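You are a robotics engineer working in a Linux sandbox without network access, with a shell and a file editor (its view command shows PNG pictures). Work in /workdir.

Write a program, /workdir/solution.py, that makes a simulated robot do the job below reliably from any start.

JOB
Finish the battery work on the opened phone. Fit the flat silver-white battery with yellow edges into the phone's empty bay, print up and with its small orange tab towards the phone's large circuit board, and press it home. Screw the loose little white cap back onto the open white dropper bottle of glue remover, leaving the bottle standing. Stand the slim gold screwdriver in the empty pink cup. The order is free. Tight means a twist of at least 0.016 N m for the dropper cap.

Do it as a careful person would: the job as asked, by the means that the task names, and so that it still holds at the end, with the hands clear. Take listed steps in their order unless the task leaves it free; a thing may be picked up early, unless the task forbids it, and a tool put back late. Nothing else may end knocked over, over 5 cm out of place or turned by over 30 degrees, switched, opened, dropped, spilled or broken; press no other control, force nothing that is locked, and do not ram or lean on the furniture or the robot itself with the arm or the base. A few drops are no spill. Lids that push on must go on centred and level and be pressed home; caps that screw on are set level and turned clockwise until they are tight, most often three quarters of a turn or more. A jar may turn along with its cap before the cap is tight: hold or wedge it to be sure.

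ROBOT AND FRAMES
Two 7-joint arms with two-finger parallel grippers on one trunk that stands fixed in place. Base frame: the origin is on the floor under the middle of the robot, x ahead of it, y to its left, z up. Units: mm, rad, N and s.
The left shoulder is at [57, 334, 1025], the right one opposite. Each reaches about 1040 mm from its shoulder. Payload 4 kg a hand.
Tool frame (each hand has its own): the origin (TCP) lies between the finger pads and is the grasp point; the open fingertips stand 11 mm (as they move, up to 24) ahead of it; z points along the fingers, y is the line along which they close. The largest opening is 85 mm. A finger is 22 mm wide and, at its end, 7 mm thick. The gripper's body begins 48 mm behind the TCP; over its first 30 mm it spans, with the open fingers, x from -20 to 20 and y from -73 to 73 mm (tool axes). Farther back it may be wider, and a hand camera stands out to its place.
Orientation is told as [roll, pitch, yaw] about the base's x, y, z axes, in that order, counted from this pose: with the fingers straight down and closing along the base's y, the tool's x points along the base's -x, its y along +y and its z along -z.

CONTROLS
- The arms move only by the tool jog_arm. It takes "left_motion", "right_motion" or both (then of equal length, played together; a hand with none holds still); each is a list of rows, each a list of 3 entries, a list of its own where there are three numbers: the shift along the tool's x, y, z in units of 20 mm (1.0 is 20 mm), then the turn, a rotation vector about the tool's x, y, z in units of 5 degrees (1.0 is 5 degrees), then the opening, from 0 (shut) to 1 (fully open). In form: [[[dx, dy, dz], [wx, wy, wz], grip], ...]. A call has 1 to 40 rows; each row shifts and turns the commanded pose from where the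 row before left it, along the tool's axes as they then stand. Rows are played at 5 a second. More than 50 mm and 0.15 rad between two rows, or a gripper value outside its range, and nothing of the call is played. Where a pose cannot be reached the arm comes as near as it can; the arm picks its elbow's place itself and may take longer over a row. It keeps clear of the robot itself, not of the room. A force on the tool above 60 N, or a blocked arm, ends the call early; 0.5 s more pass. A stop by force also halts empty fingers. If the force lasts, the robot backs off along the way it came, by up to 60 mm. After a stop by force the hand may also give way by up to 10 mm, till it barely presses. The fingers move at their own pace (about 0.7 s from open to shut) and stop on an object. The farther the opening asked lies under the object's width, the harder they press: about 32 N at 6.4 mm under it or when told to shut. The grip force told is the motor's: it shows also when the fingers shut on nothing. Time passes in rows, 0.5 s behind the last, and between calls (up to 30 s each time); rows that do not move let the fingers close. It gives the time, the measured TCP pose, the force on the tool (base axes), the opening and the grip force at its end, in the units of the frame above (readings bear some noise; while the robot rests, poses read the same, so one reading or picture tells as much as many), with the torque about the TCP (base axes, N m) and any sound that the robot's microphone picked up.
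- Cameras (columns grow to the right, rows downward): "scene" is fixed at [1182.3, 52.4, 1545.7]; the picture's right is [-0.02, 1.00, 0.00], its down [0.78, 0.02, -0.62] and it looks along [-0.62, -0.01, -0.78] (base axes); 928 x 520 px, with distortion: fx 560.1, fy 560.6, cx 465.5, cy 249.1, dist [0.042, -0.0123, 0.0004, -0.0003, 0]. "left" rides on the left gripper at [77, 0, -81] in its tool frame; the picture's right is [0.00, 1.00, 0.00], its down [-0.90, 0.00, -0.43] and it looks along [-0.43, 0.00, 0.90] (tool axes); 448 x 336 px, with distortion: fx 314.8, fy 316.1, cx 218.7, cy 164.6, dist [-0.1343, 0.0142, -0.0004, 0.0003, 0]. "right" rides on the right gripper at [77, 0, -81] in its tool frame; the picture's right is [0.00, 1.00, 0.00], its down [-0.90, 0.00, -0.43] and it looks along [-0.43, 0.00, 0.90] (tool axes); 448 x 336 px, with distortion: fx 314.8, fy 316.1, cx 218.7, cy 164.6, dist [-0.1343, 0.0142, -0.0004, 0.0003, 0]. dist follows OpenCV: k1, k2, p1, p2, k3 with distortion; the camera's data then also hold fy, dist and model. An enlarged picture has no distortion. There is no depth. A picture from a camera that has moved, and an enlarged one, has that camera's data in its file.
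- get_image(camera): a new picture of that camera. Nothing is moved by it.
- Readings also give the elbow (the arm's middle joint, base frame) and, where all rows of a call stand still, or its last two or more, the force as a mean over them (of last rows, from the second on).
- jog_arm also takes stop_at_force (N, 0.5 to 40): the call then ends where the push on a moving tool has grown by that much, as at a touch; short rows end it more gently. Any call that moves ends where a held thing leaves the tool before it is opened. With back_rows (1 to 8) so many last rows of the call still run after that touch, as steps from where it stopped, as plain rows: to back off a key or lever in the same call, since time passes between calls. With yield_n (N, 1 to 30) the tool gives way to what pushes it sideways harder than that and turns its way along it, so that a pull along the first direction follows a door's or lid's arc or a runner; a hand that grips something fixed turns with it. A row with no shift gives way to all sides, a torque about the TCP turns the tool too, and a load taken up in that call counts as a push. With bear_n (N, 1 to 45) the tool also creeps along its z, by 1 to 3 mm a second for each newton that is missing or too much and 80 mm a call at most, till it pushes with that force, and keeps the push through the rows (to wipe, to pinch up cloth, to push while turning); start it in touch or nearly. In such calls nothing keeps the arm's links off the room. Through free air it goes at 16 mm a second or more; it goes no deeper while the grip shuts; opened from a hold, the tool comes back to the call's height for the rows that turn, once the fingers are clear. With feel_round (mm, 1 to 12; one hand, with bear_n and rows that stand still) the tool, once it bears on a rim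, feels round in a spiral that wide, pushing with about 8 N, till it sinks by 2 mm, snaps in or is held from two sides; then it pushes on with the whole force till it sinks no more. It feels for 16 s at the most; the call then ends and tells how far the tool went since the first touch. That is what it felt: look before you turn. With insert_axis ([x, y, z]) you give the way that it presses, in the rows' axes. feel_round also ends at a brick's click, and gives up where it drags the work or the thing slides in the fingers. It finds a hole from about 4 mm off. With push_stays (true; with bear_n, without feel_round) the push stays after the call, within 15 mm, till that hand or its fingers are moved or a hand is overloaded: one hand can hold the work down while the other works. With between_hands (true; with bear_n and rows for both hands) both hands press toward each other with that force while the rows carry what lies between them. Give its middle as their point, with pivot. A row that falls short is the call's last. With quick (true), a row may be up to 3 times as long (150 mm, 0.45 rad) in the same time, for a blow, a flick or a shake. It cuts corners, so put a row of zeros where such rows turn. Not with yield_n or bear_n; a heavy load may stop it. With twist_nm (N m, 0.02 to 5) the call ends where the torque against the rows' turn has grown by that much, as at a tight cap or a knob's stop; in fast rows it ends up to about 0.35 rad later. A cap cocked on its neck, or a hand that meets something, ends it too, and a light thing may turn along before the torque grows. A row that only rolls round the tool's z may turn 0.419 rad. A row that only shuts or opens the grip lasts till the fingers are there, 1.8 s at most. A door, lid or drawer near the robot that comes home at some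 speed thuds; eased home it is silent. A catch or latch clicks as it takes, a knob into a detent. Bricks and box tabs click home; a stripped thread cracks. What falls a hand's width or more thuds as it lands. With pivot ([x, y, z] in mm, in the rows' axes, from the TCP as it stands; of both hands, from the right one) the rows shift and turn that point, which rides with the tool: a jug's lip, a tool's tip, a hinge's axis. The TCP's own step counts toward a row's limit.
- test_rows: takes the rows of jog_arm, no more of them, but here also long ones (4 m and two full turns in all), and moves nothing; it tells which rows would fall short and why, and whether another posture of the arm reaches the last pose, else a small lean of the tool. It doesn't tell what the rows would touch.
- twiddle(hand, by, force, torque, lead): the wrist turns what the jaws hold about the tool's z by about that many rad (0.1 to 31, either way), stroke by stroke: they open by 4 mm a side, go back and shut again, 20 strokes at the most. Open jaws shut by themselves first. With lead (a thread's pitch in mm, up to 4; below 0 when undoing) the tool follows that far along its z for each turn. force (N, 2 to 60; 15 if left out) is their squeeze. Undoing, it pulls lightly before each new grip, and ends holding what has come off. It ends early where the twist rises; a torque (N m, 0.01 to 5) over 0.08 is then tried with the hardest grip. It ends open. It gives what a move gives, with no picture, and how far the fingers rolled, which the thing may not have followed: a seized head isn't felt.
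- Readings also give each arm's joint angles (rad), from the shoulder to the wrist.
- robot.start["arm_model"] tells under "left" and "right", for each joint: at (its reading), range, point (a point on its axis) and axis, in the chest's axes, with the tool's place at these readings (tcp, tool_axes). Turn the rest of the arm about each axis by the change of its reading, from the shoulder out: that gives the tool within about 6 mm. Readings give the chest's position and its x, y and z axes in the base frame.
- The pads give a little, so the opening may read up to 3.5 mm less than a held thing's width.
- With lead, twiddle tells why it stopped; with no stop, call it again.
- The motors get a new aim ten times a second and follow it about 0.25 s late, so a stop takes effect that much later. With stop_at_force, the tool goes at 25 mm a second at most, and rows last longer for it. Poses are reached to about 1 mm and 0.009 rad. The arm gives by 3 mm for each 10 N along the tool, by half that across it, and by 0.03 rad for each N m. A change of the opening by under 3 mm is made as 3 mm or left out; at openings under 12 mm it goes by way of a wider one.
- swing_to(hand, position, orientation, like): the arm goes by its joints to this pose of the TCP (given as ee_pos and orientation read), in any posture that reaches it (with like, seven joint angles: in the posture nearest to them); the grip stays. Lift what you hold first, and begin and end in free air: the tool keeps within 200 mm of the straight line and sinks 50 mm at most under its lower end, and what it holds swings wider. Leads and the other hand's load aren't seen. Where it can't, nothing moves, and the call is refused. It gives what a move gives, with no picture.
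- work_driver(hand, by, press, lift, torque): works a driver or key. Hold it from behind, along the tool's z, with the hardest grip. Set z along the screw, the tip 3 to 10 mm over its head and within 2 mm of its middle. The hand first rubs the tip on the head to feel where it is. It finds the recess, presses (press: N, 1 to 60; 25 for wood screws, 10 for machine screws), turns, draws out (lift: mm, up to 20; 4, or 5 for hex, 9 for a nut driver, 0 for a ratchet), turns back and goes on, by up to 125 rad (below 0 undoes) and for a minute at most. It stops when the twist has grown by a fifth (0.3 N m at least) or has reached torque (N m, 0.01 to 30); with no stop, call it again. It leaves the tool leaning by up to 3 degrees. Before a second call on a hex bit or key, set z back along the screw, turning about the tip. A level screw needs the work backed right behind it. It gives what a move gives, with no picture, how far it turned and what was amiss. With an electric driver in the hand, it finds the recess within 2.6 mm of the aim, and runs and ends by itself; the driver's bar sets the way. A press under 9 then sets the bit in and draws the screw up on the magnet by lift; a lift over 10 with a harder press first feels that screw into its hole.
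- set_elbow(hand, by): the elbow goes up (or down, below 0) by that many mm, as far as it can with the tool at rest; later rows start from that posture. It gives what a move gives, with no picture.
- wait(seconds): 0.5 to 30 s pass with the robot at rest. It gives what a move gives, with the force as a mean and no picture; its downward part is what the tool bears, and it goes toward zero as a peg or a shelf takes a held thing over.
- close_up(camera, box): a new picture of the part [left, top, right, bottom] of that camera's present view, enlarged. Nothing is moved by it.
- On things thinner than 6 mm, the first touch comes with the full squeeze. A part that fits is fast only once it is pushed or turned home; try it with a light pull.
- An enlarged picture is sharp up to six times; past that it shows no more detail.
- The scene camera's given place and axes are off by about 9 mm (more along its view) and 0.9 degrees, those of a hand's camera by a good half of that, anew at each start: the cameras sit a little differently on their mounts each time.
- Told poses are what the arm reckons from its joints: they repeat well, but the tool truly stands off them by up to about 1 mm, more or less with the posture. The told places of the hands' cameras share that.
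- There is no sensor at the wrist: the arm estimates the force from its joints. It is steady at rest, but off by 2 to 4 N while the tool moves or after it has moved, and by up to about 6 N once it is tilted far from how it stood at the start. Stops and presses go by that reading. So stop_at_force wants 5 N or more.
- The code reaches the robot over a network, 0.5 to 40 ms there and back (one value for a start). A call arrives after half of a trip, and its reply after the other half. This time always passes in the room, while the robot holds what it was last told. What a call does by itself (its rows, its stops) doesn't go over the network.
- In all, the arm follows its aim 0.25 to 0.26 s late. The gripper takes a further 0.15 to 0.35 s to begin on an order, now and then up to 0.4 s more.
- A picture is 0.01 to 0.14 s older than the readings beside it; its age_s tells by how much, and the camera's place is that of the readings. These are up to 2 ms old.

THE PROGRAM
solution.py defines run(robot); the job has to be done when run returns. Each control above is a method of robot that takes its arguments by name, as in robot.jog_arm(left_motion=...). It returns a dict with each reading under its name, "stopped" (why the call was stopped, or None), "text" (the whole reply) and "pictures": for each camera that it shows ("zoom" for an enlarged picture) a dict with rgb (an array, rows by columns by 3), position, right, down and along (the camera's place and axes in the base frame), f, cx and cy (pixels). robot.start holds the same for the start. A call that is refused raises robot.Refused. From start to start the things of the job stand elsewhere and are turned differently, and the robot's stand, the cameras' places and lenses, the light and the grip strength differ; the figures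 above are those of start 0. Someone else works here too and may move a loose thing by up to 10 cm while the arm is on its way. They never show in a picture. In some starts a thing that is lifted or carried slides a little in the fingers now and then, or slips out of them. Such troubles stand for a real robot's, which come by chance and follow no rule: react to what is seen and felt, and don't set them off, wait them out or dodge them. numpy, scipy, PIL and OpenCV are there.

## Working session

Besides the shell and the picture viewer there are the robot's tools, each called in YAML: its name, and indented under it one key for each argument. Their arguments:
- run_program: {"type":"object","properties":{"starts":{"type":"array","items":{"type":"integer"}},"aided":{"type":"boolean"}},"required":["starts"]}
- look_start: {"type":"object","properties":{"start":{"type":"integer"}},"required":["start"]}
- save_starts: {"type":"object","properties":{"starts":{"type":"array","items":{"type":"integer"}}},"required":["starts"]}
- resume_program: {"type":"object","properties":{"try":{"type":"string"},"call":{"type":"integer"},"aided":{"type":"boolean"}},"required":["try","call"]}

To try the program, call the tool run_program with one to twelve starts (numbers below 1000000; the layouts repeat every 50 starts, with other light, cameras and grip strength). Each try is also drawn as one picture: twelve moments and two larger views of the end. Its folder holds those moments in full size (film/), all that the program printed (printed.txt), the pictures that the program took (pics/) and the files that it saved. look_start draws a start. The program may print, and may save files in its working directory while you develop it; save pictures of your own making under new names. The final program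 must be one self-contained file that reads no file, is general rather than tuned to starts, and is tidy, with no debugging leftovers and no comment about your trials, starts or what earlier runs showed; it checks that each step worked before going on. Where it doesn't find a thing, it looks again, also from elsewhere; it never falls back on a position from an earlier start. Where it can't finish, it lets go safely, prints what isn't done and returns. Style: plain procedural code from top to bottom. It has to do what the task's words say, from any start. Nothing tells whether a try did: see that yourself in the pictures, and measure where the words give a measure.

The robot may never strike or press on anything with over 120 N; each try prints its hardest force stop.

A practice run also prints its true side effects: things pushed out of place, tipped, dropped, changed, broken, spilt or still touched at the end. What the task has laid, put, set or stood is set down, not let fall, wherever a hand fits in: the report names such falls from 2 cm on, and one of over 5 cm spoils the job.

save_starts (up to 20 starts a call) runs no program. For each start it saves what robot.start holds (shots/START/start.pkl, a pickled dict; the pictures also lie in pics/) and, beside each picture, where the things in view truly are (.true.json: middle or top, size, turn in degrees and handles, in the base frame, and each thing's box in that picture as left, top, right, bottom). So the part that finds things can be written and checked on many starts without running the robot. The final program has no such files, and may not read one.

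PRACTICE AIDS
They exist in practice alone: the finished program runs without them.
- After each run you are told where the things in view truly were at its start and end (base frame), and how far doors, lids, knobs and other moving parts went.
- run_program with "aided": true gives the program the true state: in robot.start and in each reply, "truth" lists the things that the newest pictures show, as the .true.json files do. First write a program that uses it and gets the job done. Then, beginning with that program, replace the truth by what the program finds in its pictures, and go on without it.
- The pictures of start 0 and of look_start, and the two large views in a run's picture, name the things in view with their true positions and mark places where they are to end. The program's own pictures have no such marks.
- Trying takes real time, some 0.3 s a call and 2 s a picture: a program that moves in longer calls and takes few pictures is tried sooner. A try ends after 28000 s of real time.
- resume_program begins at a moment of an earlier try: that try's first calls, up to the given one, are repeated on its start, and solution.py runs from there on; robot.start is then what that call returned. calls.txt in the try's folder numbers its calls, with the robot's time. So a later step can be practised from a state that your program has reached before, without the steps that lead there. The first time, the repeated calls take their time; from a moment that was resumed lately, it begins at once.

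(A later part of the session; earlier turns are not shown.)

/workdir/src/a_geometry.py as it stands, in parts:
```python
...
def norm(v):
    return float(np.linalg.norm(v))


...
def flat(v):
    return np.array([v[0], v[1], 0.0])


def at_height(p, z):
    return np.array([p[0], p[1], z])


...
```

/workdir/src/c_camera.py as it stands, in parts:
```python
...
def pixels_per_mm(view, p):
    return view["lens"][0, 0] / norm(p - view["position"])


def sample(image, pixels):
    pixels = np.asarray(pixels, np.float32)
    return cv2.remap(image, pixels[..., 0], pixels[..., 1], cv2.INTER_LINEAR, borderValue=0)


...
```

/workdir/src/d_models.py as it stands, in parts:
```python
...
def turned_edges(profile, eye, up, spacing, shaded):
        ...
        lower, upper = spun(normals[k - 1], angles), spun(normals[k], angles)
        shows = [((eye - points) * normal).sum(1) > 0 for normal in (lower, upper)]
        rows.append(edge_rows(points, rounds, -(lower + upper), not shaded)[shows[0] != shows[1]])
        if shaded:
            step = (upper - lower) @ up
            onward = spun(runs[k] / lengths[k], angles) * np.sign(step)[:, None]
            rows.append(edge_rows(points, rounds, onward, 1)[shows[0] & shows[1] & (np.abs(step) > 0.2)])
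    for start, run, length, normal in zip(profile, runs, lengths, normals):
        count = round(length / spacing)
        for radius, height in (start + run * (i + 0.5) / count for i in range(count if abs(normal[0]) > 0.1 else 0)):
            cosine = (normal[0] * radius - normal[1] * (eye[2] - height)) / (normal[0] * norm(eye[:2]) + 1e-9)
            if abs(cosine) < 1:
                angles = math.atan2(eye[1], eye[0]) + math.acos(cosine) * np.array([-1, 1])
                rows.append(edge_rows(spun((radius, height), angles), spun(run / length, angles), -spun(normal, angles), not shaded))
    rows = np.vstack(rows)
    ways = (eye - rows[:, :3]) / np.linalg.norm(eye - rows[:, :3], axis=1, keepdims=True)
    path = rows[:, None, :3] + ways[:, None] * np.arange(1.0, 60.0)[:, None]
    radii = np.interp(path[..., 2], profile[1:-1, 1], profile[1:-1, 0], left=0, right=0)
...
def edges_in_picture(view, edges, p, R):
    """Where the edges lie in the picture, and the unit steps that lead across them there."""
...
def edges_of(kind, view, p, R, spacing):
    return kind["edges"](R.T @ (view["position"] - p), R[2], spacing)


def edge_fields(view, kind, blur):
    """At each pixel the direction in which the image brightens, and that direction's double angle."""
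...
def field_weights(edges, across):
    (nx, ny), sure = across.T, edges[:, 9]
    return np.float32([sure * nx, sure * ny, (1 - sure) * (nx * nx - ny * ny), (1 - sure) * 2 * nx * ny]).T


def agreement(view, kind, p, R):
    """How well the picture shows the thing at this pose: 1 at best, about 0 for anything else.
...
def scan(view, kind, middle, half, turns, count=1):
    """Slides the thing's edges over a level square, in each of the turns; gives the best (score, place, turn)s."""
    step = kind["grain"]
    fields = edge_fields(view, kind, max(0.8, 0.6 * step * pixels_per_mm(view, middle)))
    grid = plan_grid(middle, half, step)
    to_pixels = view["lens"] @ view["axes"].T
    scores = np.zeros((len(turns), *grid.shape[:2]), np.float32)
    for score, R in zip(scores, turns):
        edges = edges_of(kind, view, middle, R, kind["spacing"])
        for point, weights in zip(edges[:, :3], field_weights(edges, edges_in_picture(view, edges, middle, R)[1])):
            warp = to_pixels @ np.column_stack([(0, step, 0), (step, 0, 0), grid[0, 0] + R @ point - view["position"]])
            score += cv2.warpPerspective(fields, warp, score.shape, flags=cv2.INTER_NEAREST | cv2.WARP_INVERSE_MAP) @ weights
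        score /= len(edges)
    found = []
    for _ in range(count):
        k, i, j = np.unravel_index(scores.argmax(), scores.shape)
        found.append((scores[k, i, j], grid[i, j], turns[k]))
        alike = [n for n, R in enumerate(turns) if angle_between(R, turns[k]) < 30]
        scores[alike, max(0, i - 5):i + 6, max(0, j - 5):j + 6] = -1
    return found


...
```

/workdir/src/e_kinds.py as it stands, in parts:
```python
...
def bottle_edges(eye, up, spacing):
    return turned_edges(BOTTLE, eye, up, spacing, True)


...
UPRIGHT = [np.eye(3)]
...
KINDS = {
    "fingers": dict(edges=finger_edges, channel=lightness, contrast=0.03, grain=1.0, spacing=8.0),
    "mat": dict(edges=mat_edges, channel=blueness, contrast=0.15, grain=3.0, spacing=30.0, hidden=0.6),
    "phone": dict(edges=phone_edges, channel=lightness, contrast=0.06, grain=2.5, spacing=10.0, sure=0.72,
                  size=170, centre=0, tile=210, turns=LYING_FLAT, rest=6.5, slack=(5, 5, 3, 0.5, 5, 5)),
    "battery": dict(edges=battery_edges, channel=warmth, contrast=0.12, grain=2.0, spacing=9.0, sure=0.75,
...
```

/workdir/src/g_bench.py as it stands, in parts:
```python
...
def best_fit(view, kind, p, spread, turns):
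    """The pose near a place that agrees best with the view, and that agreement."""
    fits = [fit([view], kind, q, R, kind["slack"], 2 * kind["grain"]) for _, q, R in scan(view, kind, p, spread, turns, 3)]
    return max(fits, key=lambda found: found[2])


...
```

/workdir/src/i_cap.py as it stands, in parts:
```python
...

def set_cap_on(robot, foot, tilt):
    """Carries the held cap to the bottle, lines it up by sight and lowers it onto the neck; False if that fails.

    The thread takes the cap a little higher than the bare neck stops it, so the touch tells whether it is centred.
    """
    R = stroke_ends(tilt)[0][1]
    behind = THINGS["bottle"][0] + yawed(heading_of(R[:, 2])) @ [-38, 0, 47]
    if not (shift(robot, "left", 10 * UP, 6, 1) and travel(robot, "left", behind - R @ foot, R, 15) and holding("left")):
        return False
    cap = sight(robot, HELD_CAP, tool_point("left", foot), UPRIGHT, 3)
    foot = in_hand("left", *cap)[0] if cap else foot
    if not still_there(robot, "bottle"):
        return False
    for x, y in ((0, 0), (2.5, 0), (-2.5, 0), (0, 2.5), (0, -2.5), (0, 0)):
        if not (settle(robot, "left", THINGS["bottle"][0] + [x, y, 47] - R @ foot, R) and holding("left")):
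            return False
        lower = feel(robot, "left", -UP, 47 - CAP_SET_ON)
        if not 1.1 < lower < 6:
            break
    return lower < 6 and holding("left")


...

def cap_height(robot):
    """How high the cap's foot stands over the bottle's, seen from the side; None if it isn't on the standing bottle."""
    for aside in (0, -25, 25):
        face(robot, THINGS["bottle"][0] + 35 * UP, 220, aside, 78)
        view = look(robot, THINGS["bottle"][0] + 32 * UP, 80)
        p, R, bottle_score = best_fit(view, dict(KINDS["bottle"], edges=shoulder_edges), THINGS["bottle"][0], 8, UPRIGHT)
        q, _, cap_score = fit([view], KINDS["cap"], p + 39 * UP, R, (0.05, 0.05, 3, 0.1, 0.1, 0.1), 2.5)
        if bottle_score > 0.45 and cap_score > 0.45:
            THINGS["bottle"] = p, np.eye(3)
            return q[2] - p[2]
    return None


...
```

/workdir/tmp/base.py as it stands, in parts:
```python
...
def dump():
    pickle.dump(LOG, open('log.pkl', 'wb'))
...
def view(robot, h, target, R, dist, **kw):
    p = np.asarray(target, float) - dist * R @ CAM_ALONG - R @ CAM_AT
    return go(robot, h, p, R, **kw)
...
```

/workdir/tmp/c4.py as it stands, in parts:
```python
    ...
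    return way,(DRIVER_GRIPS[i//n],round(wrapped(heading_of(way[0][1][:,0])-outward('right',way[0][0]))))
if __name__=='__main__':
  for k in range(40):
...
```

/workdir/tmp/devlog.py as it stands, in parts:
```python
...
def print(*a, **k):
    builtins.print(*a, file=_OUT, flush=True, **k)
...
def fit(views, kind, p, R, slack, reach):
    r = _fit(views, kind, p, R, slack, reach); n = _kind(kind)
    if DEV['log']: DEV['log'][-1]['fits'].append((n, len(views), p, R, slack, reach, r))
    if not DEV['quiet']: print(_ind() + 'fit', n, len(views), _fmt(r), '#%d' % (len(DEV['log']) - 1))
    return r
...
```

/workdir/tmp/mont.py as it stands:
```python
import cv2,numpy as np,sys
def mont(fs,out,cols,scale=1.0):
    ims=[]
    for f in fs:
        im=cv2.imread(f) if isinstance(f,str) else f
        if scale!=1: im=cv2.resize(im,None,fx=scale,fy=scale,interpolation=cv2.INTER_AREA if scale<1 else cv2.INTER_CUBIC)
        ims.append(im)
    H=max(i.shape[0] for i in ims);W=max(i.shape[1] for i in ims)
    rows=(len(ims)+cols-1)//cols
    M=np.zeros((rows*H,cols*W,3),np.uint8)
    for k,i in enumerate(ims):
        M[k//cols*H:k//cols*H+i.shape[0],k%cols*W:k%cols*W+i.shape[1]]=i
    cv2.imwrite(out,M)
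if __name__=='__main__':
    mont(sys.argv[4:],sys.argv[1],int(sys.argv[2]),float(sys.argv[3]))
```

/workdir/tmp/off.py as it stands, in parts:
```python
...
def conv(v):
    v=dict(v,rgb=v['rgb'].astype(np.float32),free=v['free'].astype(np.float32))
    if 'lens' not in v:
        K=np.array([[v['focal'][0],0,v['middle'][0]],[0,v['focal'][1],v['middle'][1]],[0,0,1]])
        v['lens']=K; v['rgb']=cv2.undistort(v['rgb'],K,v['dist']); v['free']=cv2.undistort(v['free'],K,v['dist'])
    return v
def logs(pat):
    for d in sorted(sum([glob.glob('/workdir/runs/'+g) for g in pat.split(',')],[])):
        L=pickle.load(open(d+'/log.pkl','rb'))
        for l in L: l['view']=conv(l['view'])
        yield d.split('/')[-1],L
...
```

View /workdir/tmp/m1.png

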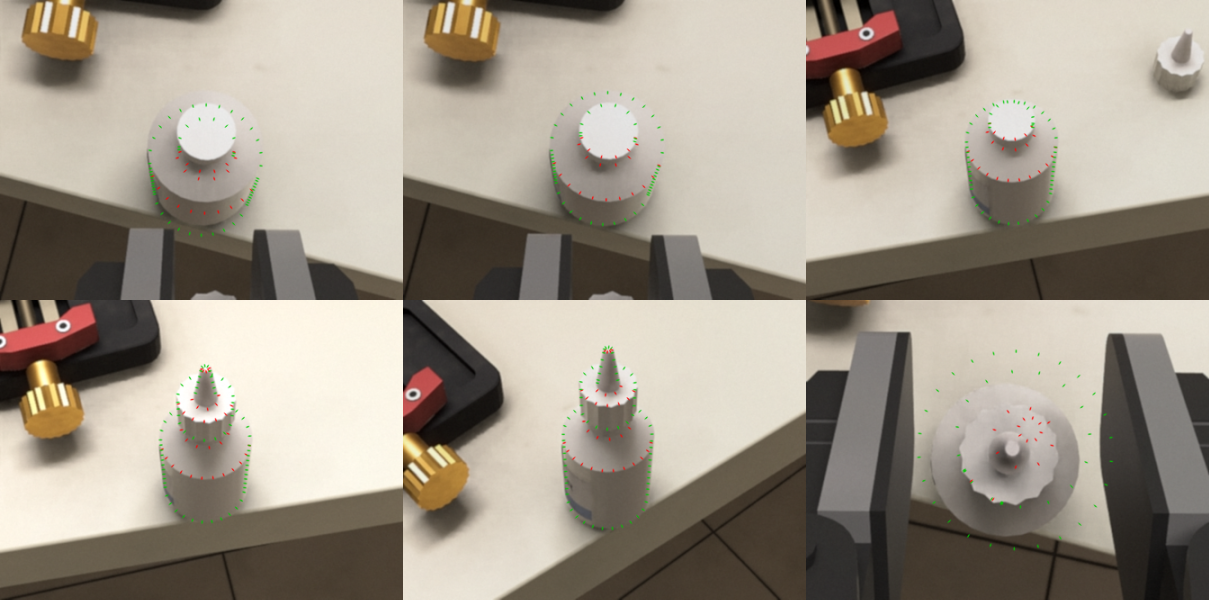

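```bash
cd /workdir/tmp; cat > c13.py <<'E'
from off import *
for pat,idx in (('034_start35',(81,)),('034_start1',(43,64,29)),('034_start26',(40,20))):
    for name,L in logs(pat):
        for i in idx:
            l=L[i]; kn,p,sp,turns,opts,r=l['best'][0]; K=dict(KINDS['bottle'],**opts)
            b=np.array(l['seen']['bottle']['centre'],float)
            print(name,i,sp)
            for s,q,R in scan(l['view'],K,p,sp,UPRIGHT,3):
                print('   scan %.2f'%s,(q-b)[:2],'agr %.2f'%agreement(l['view'],K,q,R),*[((f[0]-b)[:2],round(float(f[2]),2)) for f in (fit([l['view']],K,q,R,K['slack'],reach) for reach in (2,1))])
            f=fit([l['view']],K,at_height(b+[0.7,0,0],p[2]),np.eye(3),K['slack'],1); print('   true',(f[0]-b)[:2],'%.2f'%f[2],'scan %.2f'%scan(l['view'],K,f[0],0.1,UPRIGHT)[0][0])
E
python c13.py
```

```text
034_start35 81 5
   scan 0.30 [-2.14 -0.87] agr 0.28 (array([-1.5 , -0.93]), 0.28) (array([-1.49, -0.92]), 0.28)
   scan 0.12 [ 3.86 -4.87] agr 0.07 (array([ 4.59, -5.81]), 0.07) (array([ 4.3, -5.6]), 0.08)
   scan 0.06 [-0.14  5.13] agr 0.06 (array([0.43, 5.46]), 0.07) (array([0.3 , 5.45]), 0.07)
   true [ 1.01 -0.21] 0.50 scan 0.32
034_start1 43 12.0
   scan 0.40 [ 1.04 -0.27] agr 0.39 (array([ 0.35, -0.07]), 0.44) (array([ 0.35, -0.1 ]), 0.45)
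   scan 0.37 [-9.96  1.73] agr 0.25 (array([-10.27,   1.44]), 0.28) (array([-9.62,  1.33]), 0.23)
   scan 0.19 [-6.96 -4.27] agr 0.10 (array([-7.05, -3.93]), 0.08) (array([-7.04, -4.01]), 0.08)
   true [ 0.35 -0.09] 0.45 scan 0.32
034_start1 64 12.0
   scan 0.39 [-7.43  0.64] agr 0.31 (array([-7.23,  0.88]), 0.34) (array([-7.25,  0.82]), 0.34)
   scan 0.35 [0.57 0.64] agr 0.36 (array([0.46, 0.35]), 0.41) (array([0.45, 0.45]), 0.41)
   scan 0.17 [12.57 -1.36] agr 0.13 (array([12.58, -1.54]), 0.13) (array([12.58, -1.54]), 0.13)
   true [0.5  0.08] 0.39 scan 0.31
034_start1 29 63.0
   scan 0.39 [-5.1   0.36] agr 0.37 (array([-4.4, -0.5]), 0.35) (array([-4.95,  0.21]), 0.36)
   scan 0.38 [49.9  58.36] agr 0.23 (array([49.82, 58.72]), 0.25) (array([49.78, 58.6 ]), 0.24)
   scan 0.38 [-1.1  51.36] agr 0.15 (array([-0.41, 51.18]), 0.18) (array([-0.74, 51.03]), 0.19)
   true [ 0.3  -0.07] 0.23 scan 0.24
034_start26 40 12.0
   scan 0.59 [-0.19  1.19] agr 0.55 (array([-0.09,  0.66]), 0.61) (array([-0.1,  0.7]), 0.6)
   scan 0.39 [-10.19   2.19] agr 0.25 (array([-10.14,   1.96]), 0.25) (array([-9.8,  1.9]), 0.22)
   scan 0.28 [11.81 -2.81] agr 0.18 (array([12.09, -3.  ]), 0.19) (array([12.08, -2.97]), 0.19)
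   true [-0.09  0.65] 0.61 scan 0.52
034_start26 20 63.0
   scan 0.49 [-0.37  0.84] agr 0.45 (array([0.06, 1.07]), 0.48) (array([0.06, 1.07]), 0.48)
   scan 0.39 [-27.37  61.84] agr 0.19 (array([-26.89,  62.09]), 0.19) (array([-26.91,  62.11]), 0.19)
   scan 0.38 [-7.37  1.84] agr 0.33 (array([-7.51,  1.68]), 0.34) (array([-7.62,  1.78]), 0.33)
   true [0.09 0.91] 0.49 scan 0.53
```

```bash
cd /workdir/tmp; cat > c14.py <<'E'
from off import *
def drawa(view,kind,p,R,scale=2,half=90):
    im=cv2.resize(view['rgb'][...,::-1].astype(np.uint8),None,fx=scale,fy=scale,interpolation=cv2.INTER_CUBIC)
    e=edges_of(kind,view,p,R,kind['spacing']/2); u,n=edges_in_picture(view,e,p,R)
    F=edge_fields(view,kind,max(1.2,0.25*kind['grain']*pixels_per_mm(view,p)))
    a=(sample(F,u[None])[0]*field_weights(e,n)).sum(1)
    for q,s in zip((u+0.5)*scale-0.5,a):
        cv2.circle(im,tuple((q*16).astype(int)),24,(0,180,0) if s>0.5 else (0,200,255) if s>0.15 else (255,0,0) if s>-0.15 else (0,0,255),-1,cv2.LINE_AA,4)
    c=(u.mean(0)*scale).astype(int); h=int(max(np.ptp(u,axis=0))*scale*0.65)
    im=cv2.copyMakeBorder(im,h,h,h,h,0)[c[1]:c[1]+2*h,c[0]:c[0]+2*h]
    return cv2.resize(im,(400,400),interpolation=cv2.INTER_AREA)
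if __name__=='__main__':
  ims=[]
  for pat,idx in (('034_start35',(81,75)),('034_start1',(43,64,29,44,45)),('034_start26',(40,))):
    for name,L in logs(pat):
        for i in idx:
            l=L[i]; kn,p,sp,turns,opts,r=l['best'][0]; K=dict(KINDS['bottle'],**opts)
            b=np.array(l['seen']['bottle']['centre'],float)
            f=fit([l['view']],K,at_height(b+[0.7,0,0],p[2]),np.eye(3),K['slack'],1)
            ims.append(drawa(l['view'],K,f[0],f[1],3))
  mont(ims,'/workdir/tmp/m1.png',4,0.9)
E
python c14.py
```

```text
(no output)
```

View /workdir/tmp/m1.png

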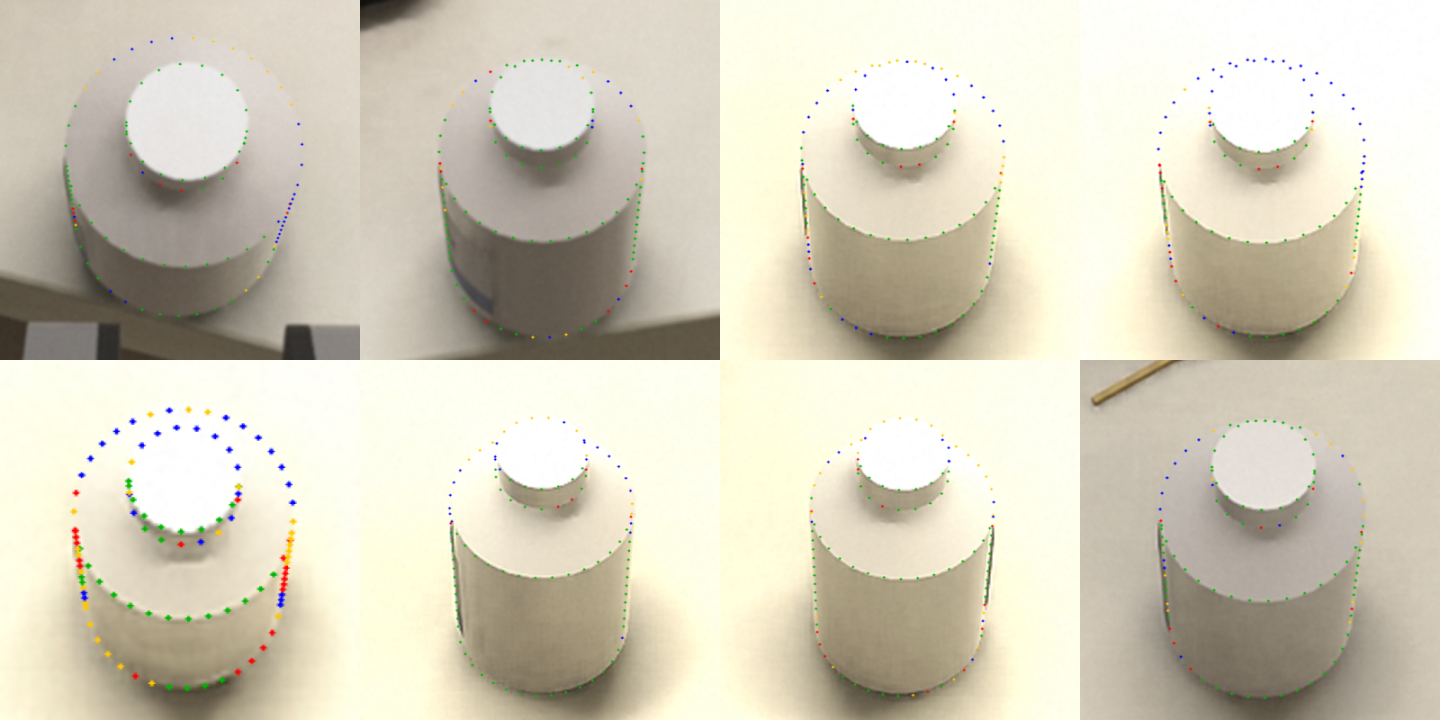

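```bash
cd /workdir/tmp; cat > c15.py <<'E'
from off import *
D=[]
for name,L in logs('02[0-9]_*,03[0-9]_*'):
    for i,l in enumerate(L):
        for b in l.get('best',[])[:1]:
            if b[0]=='bottle' and 'bottle' in l['seen'] and 'cap_height' not in l['tag'] and 'screw' not in l['tag']:
                t=l['seen']['bottle']; capped='cap' in l['seen'] and norm(np.subtract(l['seen']['cap']['centre'],t['centre'])-[0,0,31])<5
                if t['tilt']>5: continue
                v=l['view']; v=dict(v,rgb=v['rgb'].astype(np.uint8),free=v['free'].astype(np.uint8))
                D.append(dict(name=name,i=i,view=v,p=b[1],sp=b[2],hidden=b[4].get('hidden',0),truth=np.array(t['centre'],float),capped=capped))
print(len(D),len({d['name'] for d in D}),sum(d['sp']>20 for d in D),sum(d['capped'] for d in D))
pickle.dump(D,open('/tmp/bottle.pkl','wb'))
E
python c15.py; cat > c16.py <<'E'
from off import *
import multiprocessing as mp
cv2.setNumThreads(1)
D=pickle.load(open('/tmp/bottle.pkl','rb'))
def v1(eye,up,spacing):
    e=bottle_edges(eye,up,spacing)
    return e[~((e[:,9]==0)&(abs(e[:,2]-28)<0.01))]
def thin(e,eye):
    ways=eye-e[:,:3]; ways/=np.linalg.norm(ways,axis=1,keepdims=True)
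    seen=np.linalg.norm(np.cross(e[:,3:6],ways),axis=1)
    c=np.floor(np.cumsum(seen)); return e[np.r_[True,np.diff(c)>0]]
def v2(eye,up,spacing): return thin(v1(eye,up,spacing*0.75),eye)
def v3(eye,up,spacing): return thin(bottle_edges(eye,up,spacing*0.75),eye)
def v4(eye,up,spacing):
    e=v1(eye,up,spacing*0.75); return e[(e[:,9]>0)|(e[:,2]<0.01)|(e[:,2]>30)|(abs(np.round(e[:,2]/spacing/0.75+0.5))%2==0)]
V={'v0':bottle_edges,'v1':v1,'v2':v2,'v3':v3}
def job(a):
    k,d=a; K=dict(KINDS['bottle'],edges=V[k],hidden=d['hidden'])
    r=best_fit(conv(d['view']),K,d['p'],d['sp'],UPRIGHT)
    return r[2],norm(flat(r[0]-d['truth']))
if __name__=='__main__':
  D=[d for d in D if not d['capped'] or norm(flat(d['p']-d['truth']))>d['sp']*1.5+10]
  with mp.Pool(2) as P:
    for k in V:
        R=np.array(P.map(job,[(k,d) for d in D]))
        inr=np.array([np.abs(d['p']-d['truth'])[:2].max()<d['sp']*0.85 for d in D]); tile=np.array([d['sp']>20 for d in D])
        for t in (0,1):
            m=inr&(tile==t); ok=R[:,1]<2.2
            print(k,'tile' if t else 'close','n',m.sum(),'miss',(m&~ok).sum(),np.sort(R[m&~ok,0])[::-1][:4],'true',np.sort(R[m&ok,0])[:6],'med %.2f'%np.median(R[m&ok,0]),'false',np.sort(R[(tile==t)&(R[:,1]>15),0])[::-1][[0,1,2,3,8,15]])
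E
time python c16.py
```

```text
Traceback (most recent call last):
  File "/workdir/tmp/c15.py", line 10, in <module>
    D.append(dict(name=name,i=i,view=v,p=b[1],sp=b[2],hidden=b[4].get('hidden',0),truth=np.array(t['centre'],float),capped=capped))
                                                             ^^^^^^^^
AttributeError: 'NoneType' object has no attribute 'get'
Traceback (most recent call last):
  File "/workdir/tmp/c16.py", line 4, in <module>
    D=pickle.load(open('/tmp/bottle.pkl','rb'))
                  ~~~~^^^^^^^^^^^^^^^^^^^^^^^^
FileNotFoundError: [Errno 2] No such file or directory: '/tmp/bottle.pkl'

real	0m0.263s
user	0m0.417s
sys	0m0.036s
```

```bash
cd /workdir/tmp; sed -i "s/hidden=b\[4\].get('hidden',0)/hidden=0.5 if 'still' in l['tag'] else 0/" c15.py; python c15.py; time python c16.py
```

```text
501 20 207 144
v0 close n 155 miss 0 [] true [0.28 0.41 0.44 0.48 0.49 0.51] med 0.61 false [0.35 0.32 0.31 0.31 0.3  0.28]
v0 tile n 17 miss 2 [0.35 0.35] true [0.48 0.48 0.48 0.5  0.51 0.52] med 0.54 false [0.54 0.46 0.45 0.44 0.44 0.4 ]
v1 close n 155 miss 0 [] true [0.33 0.38 0.5  0.53 0.55 0.55] med 0.65 false [0.38 0.37 0.37 0.37 0.33 0.28]
v1 tile n 17 miss 1 [0.44] true [0.49 0.5  0.54 0.54 0.55 0.55] med 0.56 false [0.55 0.46 0.46 0.45 0.43 0.42]
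v2 close n 155 miss 0 [] true [0.37 0.38 0.52 0.55 0.55 0.55] med 0.65 false [0.39 0.39 0.32 0.31 0.29 0.25]
v2 tile n 17 miss 1 [0.34] true [0.52 0.55 0.55 0.57 0.58 0.58] med 0.60 false [0.54 0.45 0.41 0.41 0.39 0.37]
v3 close n 155 miss 0 [] true [0.39 0.45 0.46 0.47 0.48 0.49] med 0.61 false [0.32 0.31 0.29 0.28 0.27 0.25]
v3 tile n 17 miss 1 [0.29] true [0.47 0.48 0.5  0.52 0.52 0.53] med 0.56 false [0.53 0.4  0.4  0.4  0.38 0.36]
real	1m9.984s
user	2m17.027s
sys	0m1.024s
```

```bash
cd /workdir/tmp; cat > c17.py <<'E'
from off import *
import multiprocessing as mp, inspect
cv2.setNumThreads(1)
src=open('/workdir/src/d_models.py').read()
def variant(thin,sup):
    s=src
    if thin: s=s.replace('count = round(length / spacing)\n        for radius','count = round(length * norm(eye[:2]) / norm(eye) / spacing)\n        for radius')
    if sup: s=s.replace('scores[alike, max(0, i - 5):i + 6, max(0, j - 5):j + 6] = -1','scores[alike, max(0, i - 2):i + 3, max(0, j - 2):j + 3] = -1')
    exec(s,globals())
def load(kind):
  D=[]
  for name,L in logs('02[0-9]_*,03[0-9]_*'):
    for i,l in enumerate(L):
        for b in l.get('best',[])[:1]:
            if b[0]==kind and kind in l['seen'] and 'bottle' in l['seen'] and 'cap_height' not in l['tag']:
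                t=l['seen'][kind]; capped='cap' in l['seen'] and norm(np.subtract(l['seen']['cap']['centre'],l['seen']['bottle']['centre'])-[0,0,31])<5
                tr=np.array(t['centre'],float)
                if t['tilt']>5 or kind=='bottle' and capped:
                    if norm(flat(b[1]-tr))<b[2]*1.5+10: continue
                v=l['view']; v=dict(v,rgb=v['rgb'].astype(np.uint8),free=v['free'].astype(np.uint8))
                g='tile' if b[2]>20 else 'still' if 'still' in l['tag'] else 'screw' if 'screw' in l['tag'] else 'held' if l['tag'].endswith('set_cap_on') else 'close'
                D.append(dict(name=name,i=i,view=v,p=b[1],sp=b[2],g=g,truth=tr))
  return D
def job(n):
    d=D[n]; K=dict(KINDS[kind],**opts,hidden={'still':0.5,'screw':0.6,'held':0.6}.get(d['g'],0))
    if d['g']=='held': K['slack']=(1.5,1.5,0.1,3,3,0.1)
    r=best_fit(conv(d['view']),K,d['p'],d['sp'],UPRIGHT)
    return r[2],norm(flat(r[0]-d['truth']))
if __name__=='__main__':
 for kind,vs in (('bottle',((0,0,4),(1,0,3),(1,1,3),(1,1,2.5))),('cap',((0,0,2.5),(1,1,2.5),(1,1,2)))):
  D=load(kind)
  for thin,sup,sp in vs:
    variant(thin,sup); opts=dict(spacing=sp)
    with mp.Pool(2) as P: R=np.array(P.map(job,range(len(D))))
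    inr=np.array([np.abs(d['p']-d['truth'])[:2].max()<d['sp']*0.85 for d in D]); G=np.array([d['g'] for d in D])
    for g in sorted(set(G)):
        m=inr&(G==g); ok=R[:,1]<2.2; F=np.sort(R[(G==g)&(R[:,1]>15),0])[::-1]
        print(kind,thin,sup,sp,g,'n',m.sum(),'miss',(m&~ok).sum(),np.sort(R[m&~ok,0])[::-1][:3],'true',np.sort(R[m&ok,0])[:5],'med %.2f'%np.median(R[m&ok,0]),'err %.2f'%np.sqrt(np.mean(R[m&ok,1]**2)),'false',F[:4],F[15:16])
E
time python c17.py
```

```text
bottle 0 0 4 close n 144 miss 0 [] true [0.41 0.44 0.48 0.49 0.54] med 0.61 err 0.93 false [0.38 0.36 0.35 0.33] [0.29]
bottle 0 0 4 still n 11 miss 0 [] true [0.28 0.51 0.51 0.54 0.56] med 0.57 err 0.83 false [] []
bottle 0 0 4 tile n 17 miss 2 [0.35 0.35] true [0.48 0.48 0.48 0.5  0.51] med 0.54 err 0.74 false [0.54 0.46 0.45 0.44] [0.4]
bottle 1 0 3 close n 144 miss 0 [] true [0.41 0.45 0.48 0.52 0.52] med 0.61 err 0.93 false [0.36 0.35 0.35 0.34] [0.28]
bottle 1 0 3 still n 11 miss 0 [] true [0.51 0.51 0.52 0.54 0.56] med 0.56 err 0.71 false [] []
bottle 1 0 3 tile n 17 miss 1 [0.28] true [0.45 0.48 0.48 0.48 0.51] med 0.55 err 0.73 false [0.54 0.46 0.46 0.45] [0.41]
bottle 1 1 3 close n 144 miss 0 [] true [0.41 0.45 0.48 0.52 0.52] med 0.61 err 0.93 false [0.36 0.35 0.35 0.34] [0.28]
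bottle 1 1 3 still n 11 miss 0 [] true [0.51 0.51 0.52 0.54 0.56] med 0.56 err 0.71 false [] []
bottle 1 1 3 tile n 17 miss 1 [0.28] true [0.45 0.48 0.48 0.48 0.51] med 0.55 err 0.73 false [0.54 0.46 0.46 0.45] [0.41]
bottle 1 1 2.5 close n 144 miss 0 [] true [0.42 0.44 0.48 0.52 0.53] med 0.61 err 0.94 false [0.37 0.37 0.34 0.33] [0.29]
bottle 1 1 2.5 still n 11 miss 0 [] true [0.28 0.51 0.52 0.54 0.57] med 0.57 err 0.83 false [] []
bottle 1 1 2.5 tile n 17 miss 1 [0.34] true [0.44 0.48 0.48 0.48 0.51] med 0.54 err 0.73 false [0.54 0.47 0.46 0.45] [0.41]
cap 0 0 2.5 close n 92 miss 1 [0.75] true [0.24 0.45 0.56 0.57 0.58] med 0.69 err 0.88 false [0.36 0.36 0.35 0.34] []
cap 0 0 2.5 held n 9 miss 0 [] true [0.56 0.57 0.58 0.59 0.61] med 0.61 err 0.85 false [] []
cap 0 0 2.5 screw n 110 miss 0 [] true [0.46 0.47 0.47 0.48 0.48] med 0.56 err 0.79 false [] []
cap 0 0 2.5 still n 37 miss 0 [] true [0.69 0.75 0.76 0.77 0.77] med 0.80 err 0.82 false [] []
cap 0 0 2.5 tile n 28 miss 0 [] true [0.48 0.49 0.51 0.52 0.54] med 0.61 err 0.95 false [0.48 0.47 0.47 0.45] [0.39]
cap 1 1 2.5 close n 92 miss 1 [0.75] true [0.24 0.45 0.56 0.57 0.58] med 0.69 err 0.88 false [0.36 0.36 0.35 0.34] []
cap 1 1 2.5 held n 9 miss 0 [] true [0.56 0.57 0.58 0.59 0.61] med 0.61 err 0.85 false [] []
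cap 1 1 2.5 screw n 110 miss 0 [] true [0.46 0.47 0.47 0.48 0.48] med 0.56 err 0.79 false [] []
cap 1 1 2.5 still n 37 miss 0 [] true [0.69 0.75 0.76 0.77 0.77] med 0.80 err 0.82 false [] []
cap 1 1 2.5 tile n 28 miss 0 [] true [0.48 0.49 0.51 0.52 0.54] med 0.61 err 0.95 false [0.48 0.47 0.47 0.45] [0.39]
cap 1 1 2 close n 92 miss 1 [0.73] true [0.23 0.45 0.54 0.55 0.56] med 0.69 err 0.88 false [0.36 0.36 0.35 0.34] []
cap 1 1 2 held n 9 miss 0 [] true [0.54 0.56 0.56 0.59 0.64] med 0.64 err 0.82 false [] []
cap 1 1 2 screw n 110 miss 0 [] true [0.46 0.46 0.47 0.48 0.48] med 0.56 err 0.79 false [] []
cap 1 1 2 still n 37 miss 0 [] true [0.69 0.75 0.76 0.76 0.77] med 0.80 err 0.82 false [] []
cap 1 1 2 tile n 28 miss 0 [] true [0.48 0.51 0.53 0.54 0.55] med 0.60 err 0.96 false [0.49 0.48 0.45 0.44] [0.39]
real	2m0.656s
user	3m49.078s
sys	0m2.509s
```

```bash
cd /workdir/tmp; python - <<'E'
s=open('c17.py').read()
a=s.index("    if thin:"); b=s.index("    if sup:")
s=s[:a]+'''    if thin: s=s.replace("""    return rows[~(np.linalg.norm(path[..., :2], axis=-1) < radii - 0.15).any(1)]""","""    shown = np.linalg.norm(np.cross(rows[:, 3:6], ways), axis=1) * (np.linalg.norm(path[..., :2], axis=-1) > radii - 0.15).all(1)
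    if thin_rim[0]: shown *= np.where((rows[:,9]==0)&(abs(rows[:,2]-28)<0.01),0.5,1)
    return rows[np.diff(np.floor(np.cumsum(shown)), prepend=0) > 0]""")
    globals()['thin_rim']=[thin==2]
'''+s[b:]
s=s.replace("(('bottle',((0,0,4),(1,0,3),(1,1,3),(1,1,2.5))),('cap',((0,0,2.5),(1,1,2.5),(1,1,2))))","(('bottle',((1,0,3),(2,0,3),(2,1,3))),('cap',((1,0,2),(1,1,2))),('cup',((0,0,9),(1,0,7))))")
s=s.replace("        print(kind,thin","        if not (m&ok).any(): continue\n        print(kind,thin").replace("F[15:16])","F[15:16],[(D[n]['name'],D[n]['i']) for n in np.flatnonzero(m&((R[:,0]<0.46)|~ok))][:3])")
open('c17.py','w').write(s)
E
time python c17.py
```

```text
bottle 1 0 3 close n 144 miss 0 [] true [0.41 0.45 0.48 0.52 0.52] med 0.61 err 0.93 false [0.36 0.35 0.35 0.34] [0.28] [('034_start1', 43), ('034_start1', 64)]
bottle 1 0 3 still n 11 miss 0 [] true [0.51 0.51 0.52 0.54 0.56] med 0.56 err 0.71 false [] [] []
bottle 1 0 3 tile n 17 miss 1 [0.28] true [0.45 0.48 0.48 0.48 0.51] med 0.55 err 0.73 false [0.54 0.46 0.46 0.45] [0.41] [('034_start1', 29), ('034_start35', 37)]
bottle 2 0 3 close n 144 miss 0 [] true [0.41 0.45 0.48 0.52 0.52] med 0.61 err 0.93 false [0.36 0.35 0.35 0.34] [0.28] [('034_start1', 43), ('034_start1', 64)]
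bottle 2 0 3 still n 11 miss 0 [] true [0.51 0.51 0.52 0.54 0.56] med 0.56 err 0.71 false [] [] []
bottle 2 0 3 tile n 17 miss 1 [0.28] true [0.45 0.48 0.48 0.48 0.51] med 0.55 err 0.73 false [0.54 0.46 0.46 0.45] [0.41] [('034_start1', 29), ('034_start35', 37)]
bottle 2 1 3 close n 144 miss 0 [] true [0.41 0.45 0.48 0.52 0.52] med 0.61 err 0.93 false [0.36 0.35 0.35 0.34] [0.28] [('034_start1', 43), ('034_start1', 64)]
bottle 2 1 3 still n 11 miss 0 [] true [0.51 0.51 0.52 0.54 0.56] med 0.56 err 0.71 false [] [] []
bottle 2 1 3 tile n 17 miss 1 [0.28] true [0.45 0.48 0.48 0.48 0.51] med 0.55 err 0.73 false [0.54 0.46 0.46 0.45] [0.41] [('034_start1', 29), ('034_start35', 37)]
cap 1 0 2 close n 92 miss 1 [0.73] true [0.23 0.45 0.54 0.55 0.56] med 0.69 err 0.88 false [0.36 0.36 0.35 0.34] [] [('022_start1', 74), ('022_start2', 60), ('032_start10', 70)]
cap 1 0 2 held n 9 miss 0 [] true [0.54 0.56 0.56 0.59 0.64] med 0.64 err 0.82 false [] [] []
cap 1 0 2 screw n 110 miss 0 [] true [0.46 0.46 0.47 0.48 0.48] med 0.56 err 0.79 false [] [] [('025_start6', 58)]
cap 1 0 2 still n 37 miss 0 [] true [0.69 0.75 0.76 0.76 0.77] med 0.80 err 0.82 false [] [] []
cap 1 0 2 tile n 28 miss 0 [] true [0.48 0.51 0.53 0.54 0.55] med 0.60 err 0.96 false [0.49 0.48 0.45 0.44] [0.39] []
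cap 1 1 2 close n 92 miss 1 [0.73] true [0.23 0.45 0.54 0.55 0.56] med 0.69 err 0.88 false [0.36 0.36 0.35 0.34] [] [('022_start1', 74), ('022_start2', 60), ('032_start10', 70)]
cap 1 1 2 held n 9 miss 0 [] true [0.54 0.56 0.56 0.59 0.64] med 0.64 err 0.82 false [] [] []
cap 1 1 2 screw n 110 miss 0 [] true [0.46 0.46 0.47 0.48 0.48] med 0.56 err 0.79 false [] [] [('025_start6', 58)]
cap 1 1 2 still n 37 miss 0 [] true [0.69 0.75 0.76 0.76 0.77] med 0.80 err 0.82 false [] [] []
cap 1 1 2 tile n 28 miss 0 [] true [0.48 0.51 0.53 0.54 0.55] med 0.60 err 0.96 false [0.49 0.48 0.45 0.44] [0.39] []
cup 0 0 9 close n 49 miss 0 [] true [0.62 0.8  0.81 0.81 0.88] med 0.95 err 0.76 false [0.07 0.06 0.05 0.05] [] []
cup 0 0 9 still n 52 miss 0 [] true [0.74 0.84 0.9  0.9  0.9 ] med 0.92 err 0.77 false [] [] []
cup 0 0 9 tile n 181 miss 0 [] true [0.69 0.69 0.69 0.69 0.69] med 0.93 err 0.70 false [0.35 0.34 0.33 0.33] [0.3] []
cup 1 0 7 close n 49 miss 0 [] true [0.62 0.8  0.81 0.81 0.88] med 0.95 err 0.77 false [0.09 0.07 0.06 0.03] [] []
cup 1 0 7 still n 52 miss 0 [] true [0.74 0.84 0.9  0.9  0.9 ] med 0.91 err 0.77 false [] [] []
cup 1 0 7 tile n 181 miss 0 [] true [0.69 0.69 0.69 0.69 0.69] med 0.93 err 0.71 false [0.35 0.34 0.34 0.33] [0.3] []
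real	1m48.668s
user	3m25.778s
sys	0m3.057s
```

```bash
cd /workdir/tmp; sed -i "s/exec(s,globals())/exec(s,best_fit.__globals__)/; s/globals()\['thin_rim'\]/best_fit.__globals__['thin_rim']/; s/,('cup',((0,0,9),(1,0,7))))/,('cup',((1,0,8),)))/" c17.py; time python c17.py | cut -c1-200
```

```text
bottle 1 0 3 close n 144 miss 0 [] true [0.39 0.46 0.5  0.5  0.52] med 0.62 err 0.93 false [0.32 0.31 0.3  0.29] [0.26] [('034_start1', 64)]
bottle 1 0 3 still n 11 miss 0 [] true [0.45 0.47 0.48 0.49 0.51] med 0.52 err 0.71 false [] [] [('025_start3', 43)]
bottle 1 0 3 tile n 17 miss 1 [0.31] true [0.46 0.47 0.5  0.52 0.52] med 0.55 err 0.71 false [0.53 0.41 0.4  0.4 ] [0.37] [('034_start1', 29)]
bottle 2 0 3 close n 144 miss 0 [] true [0.35 0.49 0.5  0.52 0.54] med 0.63 err 0.93 false [0.34 0.33 0.33 0.31] [0.26] [('034_start1', 64)]
bottle 2 0 3 still n 11 miss 0 [] true [0.46 0.51 0.53 0.54 0.55] med 0.56 err 0.72 false [] [] []
bottle 2 0 3 tile n 17 miss 1 [0.3] true [0.49 0.5  0.53 0.54 0.55] med 0.57 err 0.71 false [0.54 0.42 0.39 0.39] [0.35] [('034_start1', 29)]
bottle 2 1 3 close n 144 miss 0 [] true [0.35 0.49 0.5  0.52 0.54] med 0.63 err 0.92 false [0.34 0.33 0.33 0.31] [0.26] [('034_start1', 64)]
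bottle 2 1 3 still n 11 miss 0 [] true [0.46 0.51 0.53 0.54 0.55] med 0.56 err 0.72 false [] [] []
bottle 2 1 3 tile n 17 miss 1 [0.3] true [0.49 0.5  0.53 0.54 0.55] med 0.57 err 0.71 false [0.54 0.42 0.39 0.39] [0.35] [('034_start1', 29)]
cap 1 0 2 close n 92 miss 1 [0.76] true [0.28 0.45 0.56 0.57 0.59] med 0.69 err 0.89 false [0.34 0.32 0.3  0.29] [] [('022_start1', 74), ('022_start2', 60), ('032_start10', 70)]
cap 1 0 2 held n 9 miss 0 [] true [0.43 0.5  0.54 0.58 0.62] med 0.62 err 0.83 false [] [] [('034_start9', 41)]
cap 1 0 2 screw n 110 miss 0 [] true [0.48 0.49 0.49 0.49 0.51] med 0.57 err 0.79 false [] [] []
cap 1 0 2 still n 37 miss 0 [] true [0.67 0.75 0.76 0.76 0.77] med 0.80 err 0.83 false [] [] []
cap 1 0 2 tile n 28 miss 0 [] true [0.48 0.49 0.52 0.53 0.54] med 0.63 err 0.91 false [0.46 0.43 0.41 0.4 ] [0.35] []
cap 1 1 2 close n 92 miss 1 [0.76] true [0.28 0.45 0.56 0.57 0.59] med 0.69 err 0.89 false [0.34 0.32 0.3  0.29] [] [('022_start1', 74), ('022_start2', 60), ('032_start10', 70)]
cap 1 1 2 held n 9 miss 0 [] true [0.43 0.5  0.54 0.58 0.62] med 0.62 err 0.83 false [] [] [('034_start9', 41)]
cap 1 1 2 screw n 110 miss 0 [] true [0.48 0.49 0.49 0.49 0.51] med 0.57 err 0.79 false [] [] []
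cap 1 1 2 still n 37 miss 0 [] true [0.67 0.75 0.76 0.76 0.77] med 0.80 err 0.83 false [] [] []
cap 1 1 2 tile n 28 miss 0 [] true [0.48 0.49 0.52 0.53 0.54] med 0.64 err 0.91 false [0.46 0.43 0.42 0.41] [0.35] []
cup 1 0 8 close n 49 miss 0 [] true [0.76 0.83 0.84 0.85 0.86] med 0.94 err 0.74 false [0.05 0.04 0.04 0.04] [] []
cup 1 0 8 still n 52 miss 0 [] true [0.72 0.83 0.88 0.89 0.89] med 0.90 err 0.78 false [] [] []
cup 1 0 8 tile n 181 miss 0 [] true [0.63 0.64 0.65 0.66 0.66] med 0.92 err 0.72 false [0.36 0.35 0.35 0.34] [0.3] []
real	1m37.826s
user	3m5.591s
sys	0m2.676s
```

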